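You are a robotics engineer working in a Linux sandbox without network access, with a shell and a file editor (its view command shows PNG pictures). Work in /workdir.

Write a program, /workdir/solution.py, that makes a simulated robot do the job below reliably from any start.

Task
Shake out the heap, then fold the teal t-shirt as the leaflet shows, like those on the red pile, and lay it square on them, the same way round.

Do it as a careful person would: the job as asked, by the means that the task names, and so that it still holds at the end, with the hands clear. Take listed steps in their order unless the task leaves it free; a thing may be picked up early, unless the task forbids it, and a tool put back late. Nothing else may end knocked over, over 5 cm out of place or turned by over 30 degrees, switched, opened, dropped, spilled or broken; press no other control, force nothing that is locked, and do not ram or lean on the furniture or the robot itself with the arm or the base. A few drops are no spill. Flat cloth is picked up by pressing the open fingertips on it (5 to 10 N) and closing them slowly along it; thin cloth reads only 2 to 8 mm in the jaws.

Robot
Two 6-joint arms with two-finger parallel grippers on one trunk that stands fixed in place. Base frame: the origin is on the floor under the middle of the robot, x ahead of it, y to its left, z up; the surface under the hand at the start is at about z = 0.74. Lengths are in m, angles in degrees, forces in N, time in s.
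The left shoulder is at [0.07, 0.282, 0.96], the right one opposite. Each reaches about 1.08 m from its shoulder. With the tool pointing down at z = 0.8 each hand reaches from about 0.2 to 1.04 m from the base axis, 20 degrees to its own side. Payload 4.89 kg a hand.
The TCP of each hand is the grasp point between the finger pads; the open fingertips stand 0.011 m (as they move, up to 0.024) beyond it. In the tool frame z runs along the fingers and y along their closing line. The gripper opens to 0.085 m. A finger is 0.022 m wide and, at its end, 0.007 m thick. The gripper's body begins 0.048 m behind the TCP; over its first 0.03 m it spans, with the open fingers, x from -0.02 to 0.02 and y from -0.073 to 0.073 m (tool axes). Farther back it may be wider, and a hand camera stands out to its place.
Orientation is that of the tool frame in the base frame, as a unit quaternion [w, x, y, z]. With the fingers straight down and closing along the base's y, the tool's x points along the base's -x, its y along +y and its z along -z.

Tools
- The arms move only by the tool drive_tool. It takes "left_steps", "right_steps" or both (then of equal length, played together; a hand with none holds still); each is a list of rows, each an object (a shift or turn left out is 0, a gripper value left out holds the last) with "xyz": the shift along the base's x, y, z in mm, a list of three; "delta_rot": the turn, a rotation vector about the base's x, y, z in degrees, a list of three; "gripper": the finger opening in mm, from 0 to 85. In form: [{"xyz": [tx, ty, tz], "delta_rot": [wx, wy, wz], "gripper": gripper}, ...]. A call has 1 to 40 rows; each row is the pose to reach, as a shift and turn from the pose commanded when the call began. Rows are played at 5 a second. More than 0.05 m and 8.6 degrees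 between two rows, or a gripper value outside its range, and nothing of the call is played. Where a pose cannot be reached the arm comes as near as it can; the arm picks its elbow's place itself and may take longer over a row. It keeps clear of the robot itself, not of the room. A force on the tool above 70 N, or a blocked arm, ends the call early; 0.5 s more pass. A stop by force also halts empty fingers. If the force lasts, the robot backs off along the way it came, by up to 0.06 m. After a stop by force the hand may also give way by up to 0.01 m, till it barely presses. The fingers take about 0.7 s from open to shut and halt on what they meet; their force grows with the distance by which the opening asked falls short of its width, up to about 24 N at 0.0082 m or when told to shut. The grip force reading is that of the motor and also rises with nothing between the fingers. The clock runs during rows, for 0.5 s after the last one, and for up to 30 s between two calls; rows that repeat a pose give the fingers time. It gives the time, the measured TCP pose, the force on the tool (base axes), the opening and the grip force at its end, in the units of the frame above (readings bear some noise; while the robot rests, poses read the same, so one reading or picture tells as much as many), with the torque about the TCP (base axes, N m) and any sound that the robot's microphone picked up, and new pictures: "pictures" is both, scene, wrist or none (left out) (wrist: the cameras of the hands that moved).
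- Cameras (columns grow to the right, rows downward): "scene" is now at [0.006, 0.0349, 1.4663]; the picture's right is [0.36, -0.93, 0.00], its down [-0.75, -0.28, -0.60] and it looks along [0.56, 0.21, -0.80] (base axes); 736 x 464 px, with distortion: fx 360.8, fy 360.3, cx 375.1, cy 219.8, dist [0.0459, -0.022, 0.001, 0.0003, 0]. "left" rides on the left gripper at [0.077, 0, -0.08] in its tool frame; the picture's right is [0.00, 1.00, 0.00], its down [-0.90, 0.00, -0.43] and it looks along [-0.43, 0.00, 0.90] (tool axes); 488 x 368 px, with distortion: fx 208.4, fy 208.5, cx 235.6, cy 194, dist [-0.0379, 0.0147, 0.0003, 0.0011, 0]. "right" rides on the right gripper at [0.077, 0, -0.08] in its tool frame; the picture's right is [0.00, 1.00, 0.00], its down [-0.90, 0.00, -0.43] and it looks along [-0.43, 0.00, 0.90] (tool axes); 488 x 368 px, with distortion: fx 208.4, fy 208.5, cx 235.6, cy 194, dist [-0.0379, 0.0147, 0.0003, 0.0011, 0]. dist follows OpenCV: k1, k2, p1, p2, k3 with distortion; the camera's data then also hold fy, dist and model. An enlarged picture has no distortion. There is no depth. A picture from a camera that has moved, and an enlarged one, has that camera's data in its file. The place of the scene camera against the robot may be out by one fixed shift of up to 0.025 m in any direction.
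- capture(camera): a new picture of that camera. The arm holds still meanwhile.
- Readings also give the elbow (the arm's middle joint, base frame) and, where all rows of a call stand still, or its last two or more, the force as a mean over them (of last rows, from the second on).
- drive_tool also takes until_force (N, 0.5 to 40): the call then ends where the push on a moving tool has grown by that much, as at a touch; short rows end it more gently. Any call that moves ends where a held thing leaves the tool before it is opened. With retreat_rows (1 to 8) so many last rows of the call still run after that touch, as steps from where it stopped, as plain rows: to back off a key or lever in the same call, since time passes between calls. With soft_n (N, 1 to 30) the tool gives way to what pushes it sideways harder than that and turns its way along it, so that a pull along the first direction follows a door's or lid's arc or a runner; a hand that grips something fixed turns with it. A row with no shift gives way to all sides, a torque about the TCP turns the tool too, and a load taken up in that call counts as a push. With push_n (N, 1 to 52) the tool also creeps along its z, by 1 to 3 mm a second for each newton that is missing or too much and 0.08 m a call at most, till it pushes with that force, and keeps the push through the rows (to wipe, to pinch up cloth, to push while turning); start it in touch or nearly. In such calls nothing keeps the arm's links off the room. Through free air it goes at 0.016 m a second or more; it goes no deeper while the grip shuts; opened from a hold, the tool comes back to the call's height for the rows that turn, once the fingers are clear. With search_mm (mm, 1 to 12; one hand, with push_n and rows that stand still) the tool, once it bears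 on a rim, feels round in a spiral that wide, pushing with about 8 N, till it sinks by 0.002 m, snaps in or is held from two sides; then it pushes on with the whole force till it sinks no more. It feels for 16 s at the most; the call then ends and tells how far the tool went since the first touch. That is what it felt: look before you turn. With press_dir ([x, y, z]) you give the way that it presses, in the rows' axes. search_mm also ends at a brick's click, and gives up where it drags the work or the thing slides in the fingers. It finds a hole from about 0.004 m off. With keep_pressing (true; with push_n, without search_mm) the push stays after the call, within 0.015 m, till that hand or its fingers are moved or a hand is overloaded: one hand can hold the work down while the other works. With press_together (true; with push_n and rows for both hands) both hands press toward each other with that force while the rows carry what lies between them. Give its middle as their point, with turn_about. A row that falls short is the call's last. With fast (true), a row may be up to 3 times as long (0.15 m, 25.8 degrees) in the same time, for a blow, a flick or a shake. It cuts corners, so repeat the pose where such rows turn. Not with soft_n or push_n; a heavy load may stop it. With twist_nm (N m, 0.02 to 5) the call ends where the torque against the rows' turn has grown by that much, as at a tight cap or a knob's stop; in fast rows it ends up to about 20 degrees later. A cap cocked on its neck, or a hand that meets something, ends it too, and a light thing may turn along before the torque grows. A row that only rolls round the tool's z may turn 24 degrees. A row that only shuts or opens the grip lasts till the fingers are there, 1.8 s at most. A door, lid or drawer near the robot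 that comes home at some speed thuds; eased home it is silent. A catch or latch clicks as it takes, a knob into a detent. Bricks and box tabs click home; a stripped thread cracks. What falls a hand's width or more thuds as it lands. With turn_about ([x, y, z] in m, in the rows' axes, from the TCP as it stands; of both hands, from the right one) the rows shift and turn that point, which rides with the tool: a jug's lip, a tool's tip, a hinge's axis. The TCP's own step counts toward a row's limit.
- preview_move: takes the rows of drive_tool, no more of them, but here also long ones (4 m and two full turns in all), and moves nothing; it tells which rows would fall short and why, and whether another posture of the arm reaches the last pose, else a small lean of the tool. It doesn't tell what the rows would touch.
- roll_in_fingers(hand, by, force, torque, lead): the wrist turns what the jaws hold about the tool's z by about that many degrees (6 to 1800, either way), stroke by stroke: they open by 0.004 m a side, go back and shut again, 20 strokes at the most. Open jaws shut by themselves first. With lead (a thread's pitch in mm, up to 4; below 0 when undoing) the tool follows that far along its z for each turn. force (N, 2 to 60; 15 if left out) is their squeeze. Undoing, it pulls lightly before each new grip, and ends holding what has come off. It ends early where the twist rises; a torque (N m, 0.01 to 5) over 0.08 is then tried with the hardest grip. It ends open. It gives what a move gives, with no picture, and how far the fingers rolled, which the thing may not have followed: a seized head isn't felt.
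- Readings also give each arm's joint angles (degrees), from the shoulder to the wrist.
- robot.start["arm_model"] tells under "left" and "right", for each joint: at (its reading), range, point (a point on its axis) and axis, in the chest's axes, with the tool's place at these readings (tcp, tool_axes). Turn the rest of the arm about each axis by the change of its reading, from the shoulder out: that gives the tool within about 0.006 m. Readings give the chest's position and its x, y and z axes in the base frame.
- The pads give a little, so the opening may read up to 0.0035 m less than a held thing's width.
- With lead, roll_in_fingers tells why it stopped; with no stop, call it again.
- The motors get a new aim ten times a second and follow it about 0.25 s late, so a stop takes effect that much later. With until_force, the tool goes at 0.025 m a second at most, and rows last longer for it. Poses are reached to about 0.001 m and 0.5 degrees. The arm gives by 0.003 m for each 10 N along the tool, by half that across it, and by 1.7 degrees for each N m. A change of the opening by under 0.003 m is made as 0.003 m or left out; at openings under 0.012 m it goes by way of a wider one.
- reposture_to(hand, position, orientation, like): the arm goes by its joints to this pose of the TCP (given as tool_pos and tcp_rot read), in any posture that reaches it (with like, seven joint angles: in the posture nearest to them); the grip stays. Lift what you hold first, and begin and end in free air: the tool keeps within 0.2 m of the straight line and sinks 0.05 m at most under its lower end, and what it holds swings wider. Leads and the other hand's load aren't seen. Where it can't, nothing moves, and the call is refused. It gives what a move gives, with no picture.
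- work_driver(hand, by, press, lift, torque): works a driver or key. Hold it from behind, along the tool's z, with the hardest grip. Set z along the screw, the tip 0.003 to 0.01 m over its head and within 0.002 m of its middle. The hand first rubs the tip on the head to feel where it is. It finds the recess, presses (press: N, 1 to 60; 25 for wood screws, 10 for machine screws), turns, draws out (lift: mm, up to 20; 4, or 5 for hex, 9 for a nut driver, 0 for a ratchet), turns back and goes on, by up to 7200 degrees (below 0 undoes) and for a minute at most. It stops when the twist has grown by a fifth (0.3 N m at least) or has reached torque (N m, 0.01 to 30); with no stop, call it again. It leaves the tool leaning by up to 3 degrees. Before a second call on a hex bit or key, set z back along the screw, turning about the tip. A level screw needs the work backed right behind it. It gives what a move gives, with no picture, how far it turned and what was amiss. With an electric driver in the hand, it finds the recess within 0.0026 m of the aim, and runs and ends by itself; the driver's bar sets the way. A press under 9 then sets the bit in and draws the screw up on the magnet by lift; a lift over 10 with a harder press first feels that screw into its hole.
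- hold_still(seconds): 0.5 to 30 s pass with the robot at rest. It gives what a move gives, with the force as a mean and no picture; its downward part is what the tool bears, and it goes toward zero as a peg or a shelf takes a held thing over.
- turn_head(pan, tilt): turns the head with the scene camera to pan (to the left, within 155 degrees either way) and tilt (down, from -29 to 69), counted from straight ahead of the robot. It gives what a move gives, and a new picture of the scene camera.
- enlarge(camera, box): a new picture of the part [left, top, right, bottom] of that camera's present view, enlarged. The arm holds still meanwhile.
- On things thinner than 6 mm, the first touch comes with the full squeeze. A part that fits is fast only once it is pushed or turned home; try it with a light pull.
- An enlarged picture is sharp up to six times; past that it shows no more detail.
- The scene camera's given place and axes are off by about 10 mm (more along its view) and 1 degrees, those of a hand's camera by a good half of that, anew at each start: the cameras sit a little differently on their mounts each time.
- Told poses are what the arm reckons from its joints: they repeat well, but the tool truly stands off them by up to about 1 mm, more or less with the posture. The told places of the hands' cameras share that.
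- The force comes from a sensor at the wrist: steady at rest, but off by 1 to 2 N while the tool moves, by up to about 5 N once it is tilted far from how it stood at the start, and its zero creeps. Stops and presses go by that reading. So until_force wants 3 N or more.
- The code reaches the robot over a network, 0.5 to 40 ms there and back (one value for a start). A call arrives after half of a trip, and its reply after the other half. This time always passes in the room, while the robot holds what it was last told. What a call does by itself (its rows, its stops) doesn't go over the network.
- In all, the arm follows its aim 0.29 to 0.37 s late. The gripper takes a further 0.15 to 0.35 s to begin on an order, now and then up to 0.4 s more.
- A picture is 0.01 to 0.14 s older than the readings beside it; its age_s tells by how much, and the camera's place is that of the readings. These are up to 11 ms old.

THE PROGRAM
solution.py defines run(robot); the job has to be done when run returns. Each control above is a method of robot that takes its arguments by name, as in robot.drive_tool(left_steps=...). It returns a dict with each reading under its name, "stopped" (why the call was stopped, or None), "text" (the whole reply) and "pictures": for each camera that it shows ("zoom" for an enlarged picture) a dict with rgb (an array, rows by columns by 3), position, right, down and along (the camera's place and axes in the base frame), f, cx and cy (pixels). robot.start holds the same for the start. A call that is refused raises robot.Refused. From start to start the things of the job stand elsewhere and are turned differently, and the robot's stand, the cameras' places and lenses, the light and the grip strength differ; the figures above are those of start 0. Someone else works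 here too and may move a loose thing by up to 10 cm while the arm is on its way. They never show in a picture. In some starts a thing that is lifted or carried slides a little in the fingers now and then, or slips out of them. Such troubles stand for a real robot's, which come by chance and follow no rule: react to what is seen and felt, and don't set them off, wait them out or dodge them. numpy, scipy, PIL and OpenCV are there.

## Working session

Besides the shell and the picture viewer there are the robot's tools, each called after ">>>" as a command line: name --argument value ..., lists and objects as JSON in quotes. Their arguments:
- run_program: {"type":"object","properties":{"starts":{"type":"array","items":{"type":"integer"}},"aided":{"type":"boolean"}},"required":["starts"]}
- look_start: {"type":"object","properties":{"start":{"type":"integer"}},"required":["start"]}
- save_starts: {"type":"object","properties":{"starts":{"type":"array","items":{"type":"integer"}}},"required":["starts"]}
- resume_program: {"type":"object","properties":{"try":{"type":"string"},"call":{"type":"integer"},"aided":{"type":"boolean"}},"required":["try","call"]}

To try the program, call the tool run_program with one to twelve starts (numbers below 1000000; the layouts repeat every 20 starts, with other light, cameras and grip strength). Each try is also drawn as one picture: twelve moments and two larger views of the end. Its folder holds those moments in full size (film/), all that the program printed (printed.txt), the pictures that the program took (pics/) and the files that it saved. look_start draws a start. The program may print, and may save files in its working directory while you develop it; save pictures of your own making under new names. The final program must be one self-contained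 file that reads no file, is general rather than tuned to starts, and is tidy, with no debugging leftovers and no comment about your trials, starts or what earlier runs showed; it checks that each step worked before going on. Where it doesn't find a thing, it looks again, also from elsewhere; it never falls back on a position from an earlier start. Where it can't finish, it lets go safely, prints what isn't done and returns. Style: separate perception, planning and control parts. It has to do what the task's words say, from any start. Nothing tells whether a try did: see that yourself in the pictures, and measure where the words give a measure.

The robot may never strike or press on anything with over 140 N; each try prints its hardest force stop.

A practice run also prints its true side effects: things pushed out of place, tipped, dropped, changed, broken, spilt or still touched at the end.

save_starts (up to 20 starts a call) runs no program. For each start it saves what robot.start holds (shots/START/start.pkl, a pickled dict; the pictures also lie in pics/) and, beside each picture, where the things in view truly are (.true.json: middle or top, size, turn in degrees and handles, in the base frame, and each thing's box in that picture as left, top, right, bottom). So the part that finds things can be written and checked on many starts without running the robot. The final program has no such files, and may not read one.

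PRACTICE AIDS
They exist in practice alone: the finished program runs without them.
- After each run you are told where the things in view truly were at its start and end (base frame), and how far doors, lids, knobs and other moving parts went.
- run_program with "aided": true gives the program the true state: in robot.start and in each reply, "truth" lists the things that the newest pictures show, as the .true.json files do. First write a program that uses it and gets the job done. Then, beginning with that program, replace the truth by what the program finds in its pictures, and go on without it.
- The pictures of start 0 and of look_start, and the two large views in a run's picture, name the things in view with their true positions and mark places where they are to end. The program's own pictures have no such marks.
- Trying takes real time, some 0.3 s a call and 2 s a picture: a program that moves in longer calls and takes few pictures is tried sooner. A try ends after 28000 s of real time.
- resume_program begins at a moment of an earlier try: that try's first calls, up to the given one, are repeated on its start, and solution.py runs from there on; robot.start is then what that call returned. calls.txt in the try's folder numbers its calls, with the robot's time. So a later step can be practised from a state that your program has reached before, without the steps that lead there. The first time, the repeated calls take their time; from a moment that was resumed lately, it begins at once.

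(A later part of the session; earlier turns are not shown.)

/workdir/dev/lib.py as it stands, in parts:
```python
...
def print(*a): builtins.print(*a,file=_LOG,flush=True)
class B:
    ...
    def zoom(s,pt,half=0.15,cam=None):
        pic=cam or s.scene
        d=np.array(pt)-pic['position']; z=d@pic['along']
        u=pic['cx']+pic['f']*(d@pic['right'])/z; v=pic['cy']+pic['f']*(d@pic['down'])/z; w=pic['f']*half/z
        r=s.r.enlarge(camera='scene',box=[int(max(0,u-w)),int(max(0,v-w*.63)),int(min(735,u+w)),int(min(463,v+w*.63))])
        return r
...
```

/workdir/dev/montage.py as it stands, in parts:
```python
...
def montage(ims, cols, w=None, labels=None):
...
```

```bash
cd /workdir && ls runs/023_start1009/pics | tail -8; ls runs/023_start1009/film; cat dev/t15.py; python - <<'E'
from PIL import Image
import glob
fs=sorted(glob.glob('runs/023_start1009/film/*'))
print(fs)
E
```

```text
299_right.json
299_right.png
301_right.json
301_right.png
308_right.json
308_right.png
310_right.json
310_right.png
00_0s.png
01_22s.png
02_50s.png
03_99s.png
04_131s.png
05_177s.png
06_230s.png
07_279s.png
08_359s.png
09_404s.png
10_429s.png
11_493s.png
# end state of unlogged tries: the last two hand-camera pictures against the true pile
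import sys,glob,json,cv2,numpy as np
sys.path.insert(0,'dev'); from montage import montage; from vis import load
exec(''.join(open(f).read() for f in sorted(glob.glob('src/[a-d]_*.py'))))
np.set_printoptions(precision=0,suppress=True,linewidth=200)
ims=[];lab=[]
for run in sys.argv[1].split(','):
  for d in sorted(glob.glob(f'runs/{run}_*')):
    s=int(d.split('start')[1]); T=json.load(open(sorted(glob.glob(f'shots/{s%20}/pics/*scene*.true.json'))[0]))['things']
    red=max((t for t in T if 'red' in t['name']),key=lambda t:t['centre'][2]); pile=Box(Frame(np.array(red['centre'][:2]),red['yaw']+90),.229,.189)
    fs=sorted(glob.glob(d+'/pics/*_right.png')); views=[View(load(f)) for f in fs[-2:]]
    os_=[[o for o in blobs(v,teal_mask(v),TABLE_Z+PILE_HEIGHT+.016,.015) if np.linalg.norm(o.mean(0)-pile.frame.origin)<.16][0] for v in views]
    bs=[fit_box(o,pile.frame.angle) for o in os_]
    c=pile.frame.local(np.mean([b.corners() for b in bs],0))-pile.frame.local(pile.corners())
    ext=np.mean([[pile.frame.local(o).min(0),pile.frame.local(o).max(0)] for o in os_],0).T.ravel()*1000
    pts=np.mean([collar_points(o,pile.frame) for o in os_],0)*1000
    print(s,'pics',len(fs)-1,'corner off %2.0f'%(np.abs(c).max()*1000),'edges off',ext-[-114.5,114.5,-94.5,94.5],'size %.0fx%.0f'%(np.mean([b.length for b in bs])*1000,np.mean([b.width for b in bs])*1000),'ang %5.1f'%np.mean([wrap(b.frame.angle-pile.frame.angle) for b in bs]),'out %.0f'%np.mean([b.beyond(o)*1000 for o,b in zip(os_,bs)]),'collar mid %.0f span %.0f'%(pts.mean(),pts[0]-pts[1]))
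    uv=np.stack(np.meshgrid(np.linspace(.15,-.15,400),np.linspace(.15,-.15,400),indexing='ij'),-1); px=views[1].project(np.dstack([pile.frame.world(uv),np.full((400,400),.798)])).astype(np.float32)
    im=cv2.remap(views[1].rgb,px[...,0],px[...,1],cv2.INTER_CUBIC)[...,::-1].copy(); cv2.rectangle(im,(200-126,200-153),(200+126,200+153),(0,255,255),1); ims.append(im); lab.append(str(s))
cv2.imwrite('v/a.png',montage(ims,4,400,lab))
['runs/023_start1009/film/00_0s.png', 'runs/023_start1009/film/01_22s.png', 'runs/023_start1009/film/02_50s.png', 'runs/023_start1009/film/03_99s.png', 'runs/023_start1009/film/04_131s.png', 'runs/023_start1009/film/05_177s.png', 'runs/023_start1009/film/06_230s.png', 'runs/023_start1009/film/07_279s.png', 'runs/023_start1009/film/08_359s.png', 'runs/023_start1009/film/09_404s.png', 'runs/023_start1009/film/10_429s.png', 'runs/023_start1009/film/11_493s.png']
```

```bash
cd /workdir && python dev/t15.py 023
```

```text
1000 pics 6 corner off 11 edges off [ 9.  0. -2. -3.] size 217x179 ang   0.5 out 5 collar mid 6 span 89
1001 pics 10 corner off 20 edges off [  6. -15.  -2.  -1.] size 204x179 ang  -1.8 out 4 collar mid -4 span 82
1002 pics 4 corner off 17 edges off [  6. -14.   2.   2.] size 205x185 ang   0.2 out 3 collar mid 4 span 97
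1003 pics 6 corner off 17 edges off [  2. -13.   6.   7.] size 210x182 ang  -1.0 out 5 collar mid -2 span 92
1004 pics 4 corner off 13 edges off [ 6. -6.  8.  4.] size 213x178 ang   1.2 out 4 collar mid 5 span 96
1005 pics 6 corner off 11 edges off [ 7. -6.  4. -5.] size 212x174 ang  -1.2 out 5 collar mid -3 span 92
1006 pics 4 corner off 15 edges off [ 0. -0. -8. 17.] size 221x195 ang  -5.0 out 4 collar mid -4 span 107
1007 pics 4 corner off 14 edges off [ 1. -8. -4. -2.] size 216x183 ang  -2.0 out 5 collar mid 4 span 107
1008 pics 6 corner off 14 edges off [-4. -7. -1.  7.] size 221x187 ang   1.5 out 6 collar mid -2 span 87
1009 pics 6 corner off 23 edges off [  5. -17.   5.   3.] size 202x181 ang   1.2 out 3 collar mid 6 span 85
1010 pics 4 corner off 16 edges off [ 1. -9.  5.  8.] size 214x183 ang  -1.8 out 5 collar mid -2 span 88
1011 pics 6 corner off 11 edges off [ 2. -2.  1. -9.] size 222x172 ang   0.0 out 6 collar mid 0 span 90
```

```bash
cd /workdir && python - <<'E'
import cv2,glob,numpy as np
im=cv2.imread('runs/023_start1009/film/11_493s.png'); print(im.shape)
fs=sorted(glob.glob('runs/023_start1009/pics/*_right.png'))
print(fs)
a=im[70:230,440:640]
a=cv2.resize(a,None,fx=5,fy=5,interpolation=cv2.INTER_CUBIC)
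cv2.imwrite('v/leaf.png',a)
E
ls v | head -50; ls dev; grep -il "leaflet" *.md *.txt dev/*.txt 2>/dev/null
```

```text
(400, 640, 3)
['runs/023_start1009/pics/000_right.png', 'runs/023_start1009/pics/274_right.png', 'runs/023_start1009/pics/276_right.png', 'runs/023_start1009/pics/299_right.png', 'runs/023_start1009/pics/301_right.png', 'runs/023_start1009/pics/308_right.png', 'runs/023_start1009/pics/310_right.png']
a.png
b.png
leaf.png
all.py
build.sh
c1.py
c2.py
dry.py
dry2.py
e1.py
e2.py
e3.py
e4.py
e5.py
ed.py
exp1.py
exp_base.py
flow.py
hook.py
ik.py
last_dev_solution.py
lib.py
montage.py
p1.py
pin.py
rep.py
s3.py
sheet.py
t1.py
t10.py
t11.py
t12.py
t13.py
t14.py
t15.py
t2.py
t3.py
t4.py
t5.py
t6.py
t7.py
t8.py
t9.py
var.py
vis.py
wrap.py
```

View /workdir/v/leaf.png

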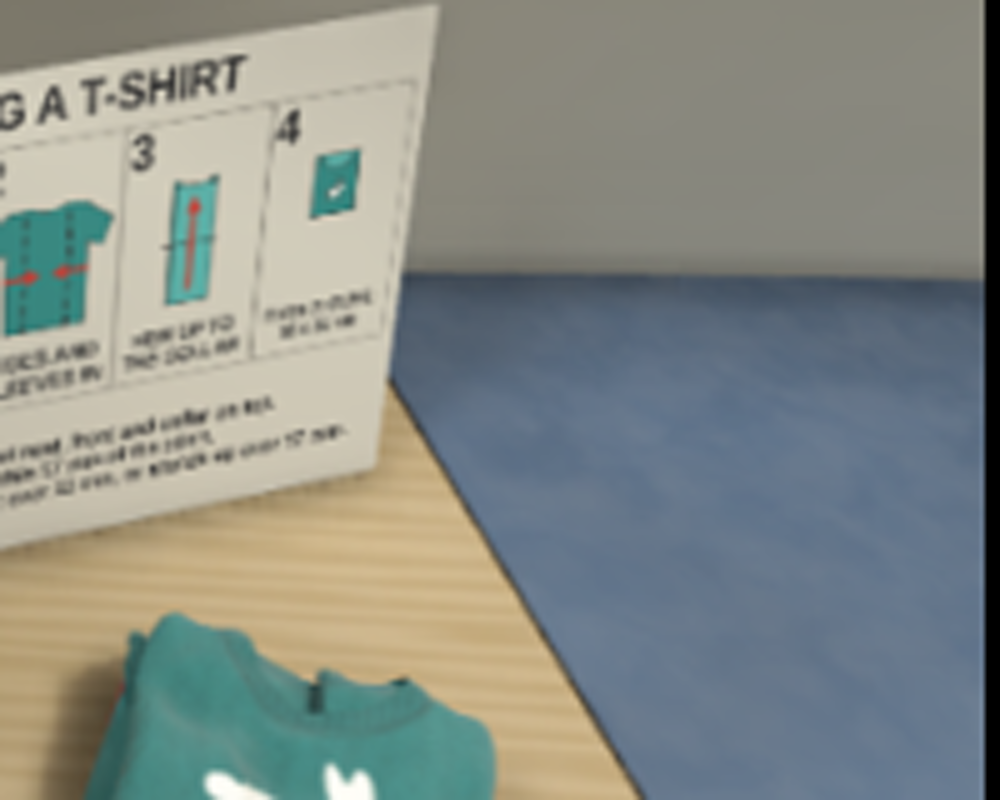

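```bash
cd /workdir && ls runs | head -20; ls runs/001*/pics runs/000*/pics 2>/dev/null | head -40
```

```text
002_start3
003_start3
004_start0
004_start14
004_start3
004_start5
005_start1
005_start10
005_start12
005_start13
005_start14
005_start16
005_start17
005_start19
005_start3
005_start5
005_start6
005_start8
006_start0
006_start10
```

```bash
cd /workdir && ls runs/002_start3/pics runs/003_start3/pics | head -40; ls . probe* 2>/dev/null | head -40; python - <<'E'
import cv2,glob,numpy as np
im=cv2.imread('runs/023_start1009/pics/000_right.png'); print(im.shape)
a=cv2.resize(cv2.rotate(im,cv2.ROTATE_180),None,fx=2.5,fy=2.5,interpolation=cv2.INTER_CUBIC)
cv2.imwrite('v/leaf.png',a)
E
```

```text
runs/002_start3/pics:
000_left.json
000_left.png
000_right.json
000_right.png
000_scene.json
000_scene.png
002_scene.json
002_scene.png
003_zoom.json
003_zoom.png
004_scene.json
004_scene.png
005_zoom.json
005_zoom.png
006_zoom.json
006_zoom.png

runs/003_start3/pics:
000_left.json
000_left.png
000_right.json
000_right.png
000_scene.json
000_scene.png
001_scene.json
001_scene.png
003_left.json
003_left.png
003_right.json
003_right.png
003_scene.json
003_scene.png
006_left.json
006_left.png
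006_right.json
006_right.png
006_scene.json
006_scene.png
007_left.json
.:
__pycache__
dev
pics
runs
shots
solution.py
src
src_009
src_012
src_015
src_017
src_019
src_020
src_021
src_023
src_old
start0
v
(368, 488, 3)
```

View /workdir/v/leaf.png

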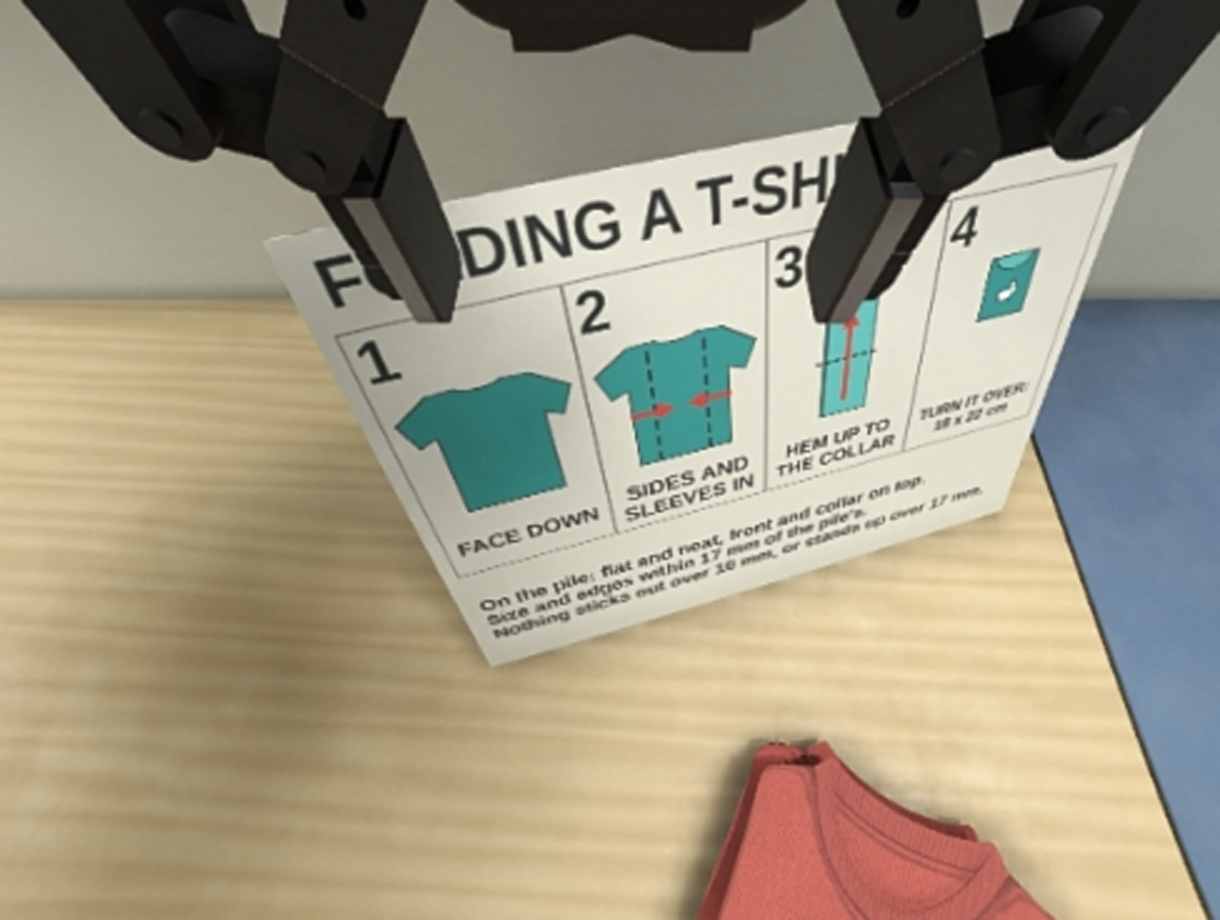

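```bash
cd /workdir && python - <<'E'
import cv2,glob,numpy as np,sys
sys.path.insert(0,'dev'); from montage import montage
fs=sorted(glob.glob('runs/002_start3/pics/*zoom.png'))
ims=[cv2.imread(f) for f in fs]; print([i.shape for i in ims])
cv2.imwrite('v/leaf.png',montage(ims,2,700,[f[-12:] for f in fs]))
E
cat runs/023_start1009/printed.txt; ls runs/023_start1009; cat shots/9/pics/*scene*.true.json | head -80
```

```text
[(461, 736, 3), (461, 736, 3), (461, 736, 3)]
calls.txt
film
film.png
pics
printed.txt
solution.py
{"time_s": 0.0, "things": [{"name": "teal t-shirt", "centre": [0.455, 0.201, 0.772], "corners": [[0.357, 0.245, 0.742], [0.526, 0.101, 0.744], [0.556, 0.15, 0.744], [0.407, 0.318, 0.748]], "top_z": 0.851, "own_corners": [[0.534, 0.205, 0.741], [0.462, 0.196, 0.741], [0.406, 0.299, 0.741], [0.51, 0.124, 0.741]], "lies_open": 0.2, "neck": [0.371, 0.223, 0.745], "box": [320, 189, 422, 259]}, {"name": "t-shirt leaflet", "centre": [0.756, -0.419, 0.873], "size": [0.42, 0.193, 0.265], "yaw": -74.0, "tilt": 0, "foot_top_z": [0.74, 1.005], "box": [556, 101, 772, 250]}, {"name": "folded red t-shirt", "centre": [0.43, -0.471, 0.771], "size": [0.189, 0.229, 0.021], "yaw": -117.0, "tilt": 0, "foot_top_z": [0.761, 0.782], "box": [634, 277, 771, 416]}, {"name": "folded red t-shirt", "centre": [0.439, -0.467, 0.75], "size": [0.189, 0.229, 0.021], "yaw": -120.0, "tilt": 0, "foot_top_z": [0.738, 0.762], "box": [625, 277, 718, 412]}]}
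```

View /workdir/v/leaf.png

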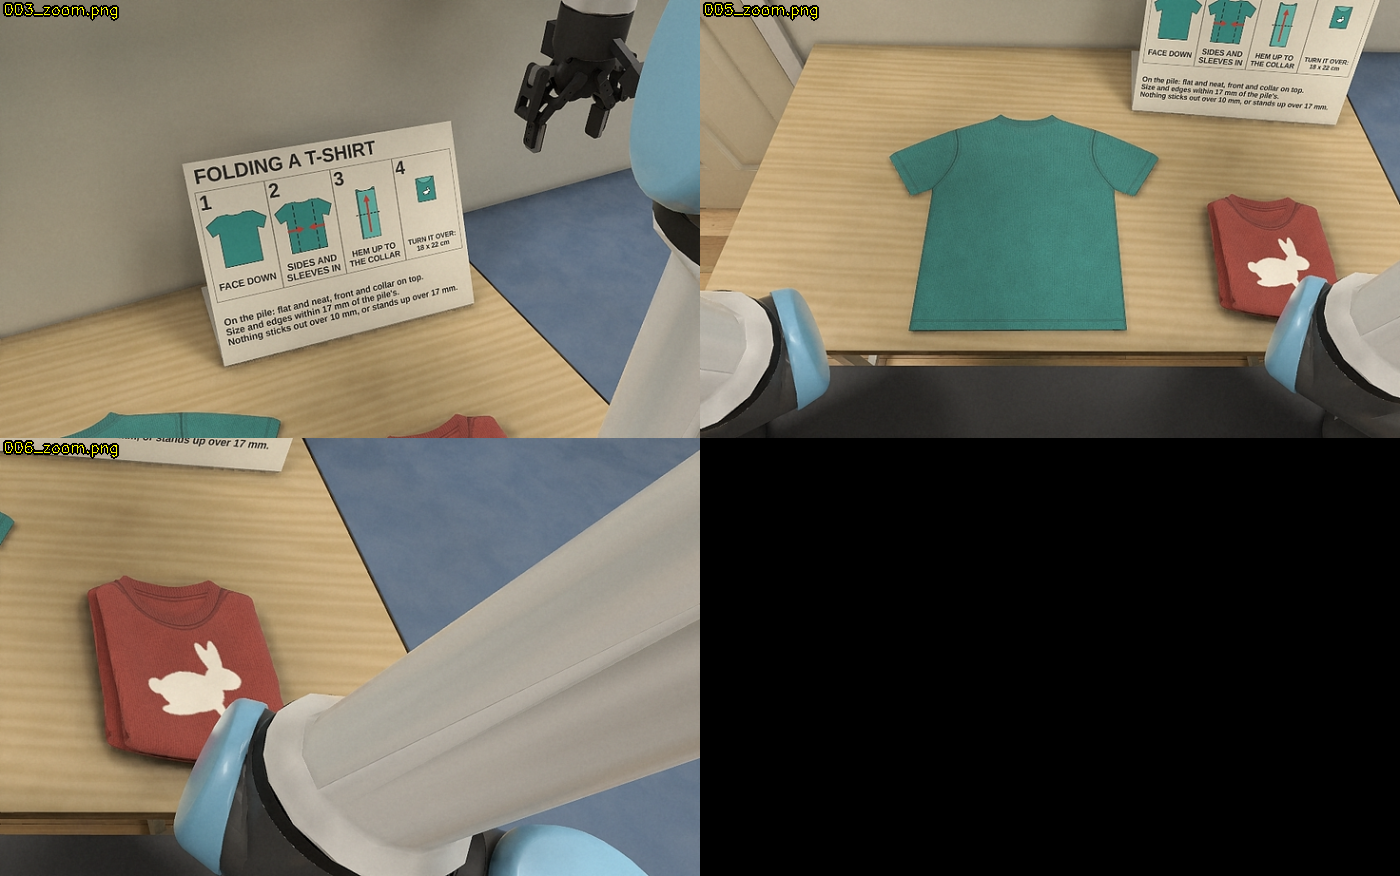

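```bash
cd /workdir && cat dev/t14.py dev/all.py dev/flow.py dev/hook.py dev/build.sh dev/ed.py; ls runs | sed 's/_start.*//' | sort | uniq -c
```

```text
import sys,glob,re,ast,json,cv2,numpy as np
sys.path.insert(0,'dev'); from montage import montage; from vis import load
exec(''.join(open(f).read() for f in sorted(glob.glob('src/[a-d]_*.py'))))
np.set_printoptions(precision=0,suppress=True,linewidth=200)
ims=[];lab=[]
for run in sys.argv[1].split(','):
  for d in sorted(glob.glob(f'runs/{run}_*')):
    L=open(d+'/log.txt').read().split('\n'); caps=[]
    for i,l in enumerate(L):
        if l.startswith('> measure'): caps+=[len(caps)+1,len(caps)+2]
        m=re.match(r'  PILE Box\(frame=Frame\(origin=array\(\[(.*?)\]\), angle=(?:np.float64\()?([-\d.e]+)',l)
        if not m: continue
        pile=Box(Frame(np.array([float(x) for x in m[1].split(',')]),float(m[2])),*PACKET_SIZE)
        views=[View(load(sorted(glob.glob(d+'/pics/*_right.png'))[c])) for c in caps[-2:]]
        os_=[[o for o in blobs(v,teal_mask(v),TABLE_Z+PILE_HEIGHT+.016,.015) if np.linalg.norm(o.mean(0)-pile.frame.origin)<.16][0] for v in views]
        bs=[fit_box(o,pile.frame.angle) for o in os_]
        c=pile.frame.local(np.mean([b.corners() for b in bs],0))-pile.frame.local(pile.corners())
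        bare=[sum(map(area_of,blobs(v,red_mask(v),TABLE_Z+PILE_HEIGHT,0.0)))*1e4 for v in views]
        pts=np.mean([collar_points(o,pile.frame) for o in os_],0)*1000
        fill=np.mean([area_of(o)/b.length/b.width for o,b in zip(os_,bs)])
        tr=[x for x in L[:i] if 'ONPILE endhead' in x]; top=tr[-1].split()[-1] if tr else ''
        s=d[14:]; rej=any('!! inspect' in x for x in L[i:i+3])
        print(s.ljust(4),'off %2.0f'%(np.abs(c).max()*1000),'size %.0fx%.0f'%(np.mean([b.length for b in bs])*1000,np.mean([b.width for b in bs])*1000),'ang %5.1f'%np.mean([wrap(b.frame.angle-pile.frame.angle) for b in bs]),'beyond',np.array([b.beyond(o) for o,b in zip(os_,bs)])*1000,'bare',np.array(bare),'collar mid %.0f span %.0f'%(pts.mean(),pts[0]-pts[1]),'fill %.2f'%fill,'print %.3f'%print_share(views[1]),'top',top,'REJ' if rej else '')
        uv=np.stack(np.meshgrid(np.linspace(.15,-.15,300),np.linspace(.15,-.15,300),indexing='ij'),-1); px=views[1].project(np.dstack([pile.frame.world(uv),np.full((300,300),.798)])).astype(np.float32)
        im=cv2.remap(views[1].rgb,px[...,0],px[...,1],cv2.INTER_CUBIC)[...,::-1].copy(); cv2.rectangle(im,(150-92,150-111),(150+92,150+111),(0,255,255),1); ims.append(im); lab.append(s+(' REJ' if rej else ''))
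cv2.imwrite('v/a.png',montage(ims,6,300,lab))
import sys,glob,cv2,numpy as np,os
sys.path.insert(0,'dev'); from montage import montage
# usage: all.py run width starts cols [skip tags]
run,w,starts,cols=sys.argv[1],int(sys.argv[2]),sys.argv[3].split(','),int(sys.argv[4]); skip=sys.argv[5].split(',') if len(sys.argv)>5 else []
ims=[];lab=[]
for s in starts:
    for f in sorted(glob.glob(f'runs/{run}_start{s}/s[0-9]*_*.jpg')):
        t=os.path.basename(f)[1:-4]
        if t.split('_')[1] in skip: continue
        im=cv2.imread(f); h=max(im.shape[:2]); sq=np.zeros((h,h,3),np.uint8); sq[:im.shape[0],:im.shape[1]]=im
        ims.append(sq); lab.append(f'{s} {t}')
    while len(ims)%cols: ims.append(np.zeros((10,10,3),np.uint8)); lab.append('')
cv2.imwrite('v/a.png',montage(ims,cols,w,lab))
import sys,re
run=sys.argv[1]
for s in sys.argv[2].split(','):
    t=0; out=[]
    for l in open(f'runs/{run}_start{s}/log.txt'):
        l=l.rstrip('\n'); m=re.search(r' t=([\d.]+) ',l)
        if m: t=float(m[1])
        if l.startswith('> ') and l[2:].split()[0] in('HEMC','SLEEVES','find_two_ends','lay_by_corners','lay_by_hem','fold_side','draw_right','fold_hem','stroke_hem','swing_round','scoop_up','inspect','let_go'): out.append('%s@%d'%({'find_two_ends':'ENDS','lay_by_corners':'corn','lay_by_hem':'HEM'}.get(l[2:].split()[0],l[2:].split()[0]),t))
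        if l.startswith('> lay_by_hem hem corners'): out[-1]=out[-1].replace('HEM','HEMC')
        m=re.search(r'fit (\[.*?\]) misfit (\S+) tucked (\[.*?\])',l)
        if m and float(m[2])<0.04: out.append('(%s %.0f%s)'%(m[1].replace(' ',''),float(m[2])*1000,'' if m[3]=='[]' else ' T'+m[3].replace(' ','')))
        if l.startswith('!! step'): out.append('<<'+l[8:60]+'>>')
        if 'leant' in l: out.append('LEANT')
        if l.startswith('  Box(') or l.startswith('   Box('): out.append('(pk %.3fx%.3f %s)'%(*[float(x) for x in re.findall(r'(?:length|width)=np.float64\(([^)]*)\)',l)],l[l.index('beyond'):]))
        if 'Traceback' in l: out.append('CRASH')
    print(s,' '.join(out),'end@%d'%t); print()

# ---- development only: logging
import time as _time, builtins as _b
_LOG=open('log.txt','w'); _T0=_time.time()
def log(*a):
    np.set_printoptions(precision=3,suppress=True,linewidth=200)
    _b.print(*a,file=_LOG,flush=True)
class Spy:
    def __init__(s,r): s._r=r; s.start=r.start; s.Refused=r.Refused; s.truth=r.start.get('truth'); s.n=0; s.t=0; s.cap=1e9
    def __getattr__(s,name):
        f=getattr(s._r,name)
        def call(**kw):
            if s.t>s.cap: raise TimeUp()
            r=f(**kw); s.n+=1; s.t=r.get('time_s',s.t)
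            if r.get('truth'): s.truth=r['truth']
            if 'left_tool_pos' in r:
                extra=[x[:230] for x in r['text'].split('\n') if not x.startswith(('left_','right_','chest','head','time_s','left joints','right joints'))]
                log(f"  #{s.n} {name[:5]} t={r['time_s']} r={_time.time()-_T0:.0f}",*[f"{h[0]}{np.round(r[h+'_tool_pos'],3).tolist()} F{r[h+'_ft_force']} o{r[h+'_opening']*1000:.1f} g{r[h+'_grip_force']}" for h in HANDS if h+'_steps' in kw],*(['>>']+extra if extra else []))
            elif name=='preview_move': log(f'  #{s.n} preview',r['text'][:400].replace('\n',' | '))
            else:
                t=s.teal() if r.get('truth') else None
                log(f'  #{s.n} {name}',*([ 'TRUE',t['own_corners'],t['neck'],'top',t['top_z'],'open',t['lies_open'],'box',t['corners']] if t else []))
            return r
        return call
    def teal(s):
        for t in s.truth or []:
            if t['name'].startswith('teal'): return t
PILES=[(.479,-.232,30),(.461,-.497,-13),(.378,-.339,11),(.354,-.37,-4),(.452,-.239,31),(.46,-.363,3),(.396,-.538,6),(.479,-.402,-23),(.363,-.369,-1),(.43,-.471,-27),(.364,-.341,-5),(.41,-.237,-18),(.448,-.404,-1),(.389,-.342,20),(.538,-.348,17),(.411,-.362,-9),(.453,-.395,25),(.56,-.374,30),(.365,-.373,-16),(.401,-.394,-4)]
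def layout(robot):
    reds=[t['centre'] for t in robot.start.get('truth') or [] if 'red' in t['name'] and t['centre'][2]>0.76]
    return int(np.argmin(np.linalg.norm(np.array(PILES)[:,:2]-reds[0][:2],axis=1))) if reds else -1
_NS=[0]
def snap(tag,view,centre=None,half=0.3,z=0.745,marks=(),lines=()):
    _NS[0]+=1
    if centre is None: im=view.rgb[...,::-1].copy()
    else:
        res=2*half/480; X,Y=np.meshgrid(centre[0]+half-np.arange(480)*res,centre[1]+half-np.arange(480)*res,indexing='ij')
        uv=view.project(np.stack([X,Y,np.full_like(X,z)],-1)).astype(np.float32)
        im=cv2.remap(view.rgb,uv[...,0],uv[...,1],cv2.INTER_CUBIC)[...,::-1].copy()
        px=lambda p:np.round((np.array(centre[:2])+half-np.asarray(p)[...,:2])[...,::-1]/res).astype(np.int32)
        for m in marks: cv2.circle(im,tuple(int(v) for v in px(m)),3,(0,0,255),1)
        for l in lines: cv2.polylines(im,[px(l)],True,(255,0,255),1)
    cv2.imwrite(f's{_NS[0]:02d}_{tag}.jpg',im,[cv2.IMWRITE_JPEG_QUALITY,93])
cd /workdir; cat src/[a-z]_*.py dev/hook.py dev/wrap.py dev/var.py > solution.py; python -m py_compile solution.py
class F:
    def __init__(s,n):
        import glob; s.p=glob.glob(f'/workdir/src/{n}_*.py')[0] if len(n)==1 else n; s.s=open(s.p).read()
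    def sub(s,a,b):
        assert s.s.count(a)==1,(s.s.count(a),a); s.s=s.s.replace(a,b); return s
    def between(s,a,b,new):
        i=s.s.index(a); j=s.s.index(b,i) if b else len(s.s); s.s=s.s[:i]+new+s.s[j:]; return s
    def __enter__(s): return s
    def __exit__(s,e,*a):
        if not e: open(s.p,'w').write(s.s)
      1 002
      1 003
      4 004
     12 005
     12 006
      1 007
     12 008
     12 009
      1 010
      1 011
     12 012
     12 013
      2 014
     12 015
     12 016
     12 017
      1 018
     12 019
     12 020
     12 021
      1 022
     12 023
```

```bash
cd /workdir && cat dev/wrap.py dev/var.py; python dev/t14.py 019,020,021 2>&1 | cut -c1-200
```

```text
# ---- development only: tracing
class TimeUp(BaseException): pass
def _trace(cls,name,before=None,after=None):
    f=getattr(cls,name)
    def g(self,*a,**k):
        log('>',name,*[x for x in a if isinstance(x,(int,float,str))])
        if before: before(self,*a,**k)
        try: r=f(self,*a,**k)
        except Trouble as e: log('!!',name,e); raise
        if after: after(self,r,*a,**k)
        return r
    setattr(cls,name,g)
_STAGE=['heap']
def _stage(n): return lambda *a,**k:_STAGE.__setitem__(0,n)
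def _looked(s,o,*a,**k):
    small=_STAGE[0] in('packet','twist'); snap(_STAGE[0],s.view,middle_of(o),0.16 if small else 0.33,0.75 if small else 0.743); log('  area %.3f'%area_of(o),middle_of(o),'print %.3f'%print_share(s.view))
_trace(Job,'look',after=_looked)
_trace(Job,'survey',after=lambda s,r:log('  cal',s.eyes.error*1000,s.scene.table,'pile left',s.scene.pile[:,1].max(),'leaflet left',s.scene.leaflet[:,1].max(initial=-1),'ridge',s.scene.leaflet_face[11]))
for n,t in(('find_two_ends','trail'),('lay_by_corners','spread'),('lay_by_hem','flat'),('fold_side','side'),('draw_right','slid'),('fold_hem','packet'),('stroke_hem','packet'),('swing_round','twist'),('let_go','heap')): _trace(Job,n,before=_stage(t))
_trace(Job,'step')
_hc=hem_corners
def hem_corners(*a):
    r=_hc(*a)
    if r: log('> HEMC')
    return r
_se=sleeve_ends
def sleeve_ends(*a):
    r=_se(*a)
    if r: log('> SLEEVES')
    return r
_fp=fit_pattern
def fit_pattern(o,f,a):
    r=_fp(o,f,a); log('  fit',f,'misfit %.4f tucked %s'%(r.misfit,r.tucked),r.frame.origin,round(r.frame.angle,1)); return r
_trace(Job,'as_packet',after=lambda s,b,o:log('  ',fit_box(o,s.heading),'beyond %.3f'%fit_box(o,s.heading).beyond(o),'crease %.3f'%crease_share(s.view,fit_box(o,s.heading)),bool(b)))
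_trace(Job,'hang',after=lambda s,r,x,depth,*a:(log('  span',r),snap('curtain',s.eyes.around([over((x,spread_line(s.scene)+d),h) for d in(-.3,.3) for h in(0,depth+.12)]))))
_trace(Job,'scoop_up',after=lambda s,r,b:(log('  ',r),snap('held',s.eyes.around([over(c,0.02) for c in replace(b,length=.3,width=.34).corners()]))))
_trace(Job,'measure',after=lambda s,r,spot,mask,h:(snap('end' if mask is teal_mask else 'pile',s.view,spot,0.16,TABLE_Z+h),log('  ',[fit_box(o,collar_heading(o) if mask is red_mask else s.pile.frame.angle) for o in r],print_share(s.view)),mask is teal_mask and log('  POINTS',[collar_points(o,s.pile.frame) for o in r],'EXT',(np.mean([[s.pile.frame.local(o).min(0),s.pile.frame.local(o).max(0)] for o in r],0).T.ravel()*1000).round())))
def _pile_view(s,tag,h=0.06):
    v=s.eyes.around([over(c,z) for c in replace(s.pile,length=.27,width=.24).corners() for z in(0.03,h)]); snap(tag,v); t=s.arms.robot.teal()
    if t: log('  ONPILE',tag,'box',(s.pile.frame.local(np.array(t['corners']))*1000).round().tolist(),'neck',(s.pile.frame.local(np.array(t['neck']))*1000).round(),'hem',(s.pile.frame.local(np.array(t['own_corners'][:2]))*1000).round().tolist(),'top',t['top_z'])
_trace(Job,'slip_out',before=lambda s:_pile_view(s,'laid'),after=lambda s,r:_pile_view(s,'slipped'))
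_trace(Job,'inspect',before=lambda s,p:(_pile_view(s,'endhead'),log('  PILE',s.pile)))
def _hanging(s):
    c=np.mean([s.arms.pose(h).tip for h in HANDS],0); v=s.eyes.around([c+(0,d,z) for d in(-.2,.2) for z in(.1,-.3)]); snap('hanging',v)
    import pickle; pickle.dump((v.picture,s.eyes.error,[s.arms.pose(h).tip for h in HANDS]),open(f'hang{_NS[0]}.pkl','wb'))
def _peek(s,tag):
    c=np.mean([s.arms.pose(h).tip for h in HANDS],0); snap(tag,s.eyes.around([over(c[:2]+d,z) for d in((-.22,-.15),(-.22,.15),(.08,.15),(.08,-.15)) for z in(0,.05)]))
_rw=release_way; _fold=Job.fold
def _fold2(s,flaps,*a):
    _fold(s,flaps,*a)
    if s.folds==3 and globals().get('PEEK'): _peek(s,'released')
Job.fold=_fold2
_trace(Job,'check_hanging',before=lambda s,h:_hanging(s))
_trace(Job,'choose_lay',after=lambda s,r,h:log('  LAY u %.3f toward %.0f'%(s.pile.frame.local(r[1]['left'][0].tip)[0]+LAY_END,wrap(azimuth(-r[1]['left'][0].rot.apply([0,0,1]))-s.pile.frame.angle))))
_tp=Job.turn_onto_pile
def _once(s,p):
    try: _tp(s,p)
    except Spoiled as e:
        log('!! turn',e)
        if ONCE: raise TimeUp()
        raise
Job.turn_onto_pile=_once
_run=run
def run(robot):
    robot=Spy(robot); k=layout(robot); V=dict(COMMON,**VAR.get(k,{})); log(k,V); robot.cap=V.pop('cap',1e9); globals().update(V)
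    try: _run(robot)
    except TimeUp: log('TIME UP')
    except Exception:
        import traceback; log(traceback.format_exc())
    log('END')
COMMON=dict(ONCE=False,cap=420)
VAR={}
62   off 77 size 156x237 ang   1.8 beyond [10.  8.] bare [59. 60.] collar mid 7 span 141 fill 0.90 print 0.000 top 0.827 REJ
63   off 11 size 211x189 ang  -1.8 beyond [4. 5.] bare [0. 0.] collar mid 3 span 107 fill 0.95 print 0.144 top 0.817 
70   off 11 size 212x190 ang  -2.2 beyond [5. 5.] bare [0. 0.] collar mid 7 span 81 fill 0.95 print 0.138 top 0.816 
78   off 37 size 191x188 ang   5.5 beyond [19. 19.] bare [31. 33.] collar mid -2 span 134 fill 0.92 print 0.000 top 0.836 REJ
82   off 47 size 203x201 ang   7.0 beyond [12. 11.] bare [41. 38.] collar mid -0 span 155 fill 0.90 print 0.000 top 0.832 REJ
89   off 55 size 232x213 ang  11.5 beyond [18. 19.] bare [31. 32.] collar mid -1 span 154 fill 0.90 print 0.000 top 0.831 REJ
100  off 17 size 200x184 ang  -2.0 beyond [8. 8.] bare [42. 41.] collar mid -13 span 58 fill 0.92 print 0.130 top 0.823 
104  off 22 size 210x199 ang  -4.5 beyond [4. 5.] bare [1. 1.] collar mid -5 span 92 fill 0.93 print 0.147 top 0.817 REJ
107  off 16 size 229x205 ang   2.2 beyond [6. 6.] bare [3. 0.] collar mid -7 span 100 fill 0.94 print 0.128 top 0.816 
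109  off 13 size 211x189 ang  -2.8 beyond [5. 4.] bare [0. 0.] collar mid 1 span 89 fill 0.95 print 0.126 top 0.816 
111  off 15 size 220x198 ang   4.0 beyond [6. 6.] bare [2. 0.] collar mid -4 span 88 fill 0.93 print 0.140 top 0.817 
118  off 21 size 216x211 ang   0.8 beyond [ 9. 10.] bare [0. 0.] collar mid 6 span 91 fill 0.95 print 0.130 top 0.827 
120  off 63 size 242x185 ang -17.8 beyond [20. 21.] bare [21. 20.] collar mid 18 span 70 fill 0.93 print 0.000 top 0.827 REJ
127  off 14 size 216x198 ang   2.2 beyond [5. 5.] bare [1. 1.] collar mid 5 span 113 fill 0.92 print 0.129 top 0.82 
138  off 17 size 209x211 ang  -1.2 beyond [6. 6.] bare [0. 0.] collar mid 1 span 84 fill 0.93 print 0.129 top 0.818 
140  off 20 size 221x162 ang   4.8 beyond [5. 7.] bare [5. 0.] collar mid 2 span 91 fill 0.94 print 0.161 top 0.815 
142  off 17 size 203x181 ang  -3.5 beyond [6. 7.] bare [0. 0.] collar mid 1 span 86 fill 0.95 print 0.148 top 0.821 
144  off 11 size 220x173 ang  -1.0 beyond [6. 6.] bare [0. 0.] collar mid 0 span 90 fill 0.95 print 0.139 top 0.824 
149  off 14 size 222x197 ang  -2.2 beyond [6. 5.] bare [1. 1.] collar mid -5 span 87 fill 0.93 print 0.132 top 0.819 
151  off  6 size 221x183 ang   2.5 beyond [3. 4.] bare [0. 0.] collar mid -3 span 82 fill 0.94 print 0.148 top 0.817 
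155  off 10 size 224x190 ang  -0.2 beyond [2. 2.] bare [0. 1.] collar mid 0 span 124 fill 0.92 print 0.135 top 0.823 
158  off  7 size 217x184 ang   0.5 beyond [4. 5.] bare [0. 0.] collar mid 8 span 78 fill 0.93 print 0.140 top 0.823 
160  off  6 size 227x185 ang  -0.5 beyond [7. 7.] bare [2. 1.] collar mid 7 span 96 fill 0.92 print 0.143 top 0.815 
164  off  5 size 218x190 ang  -0.2 beyond [4. 4.] bare [0. 0.] collar mid 5 span 88 fill 0.95 print 0.146 top 0.821 
```

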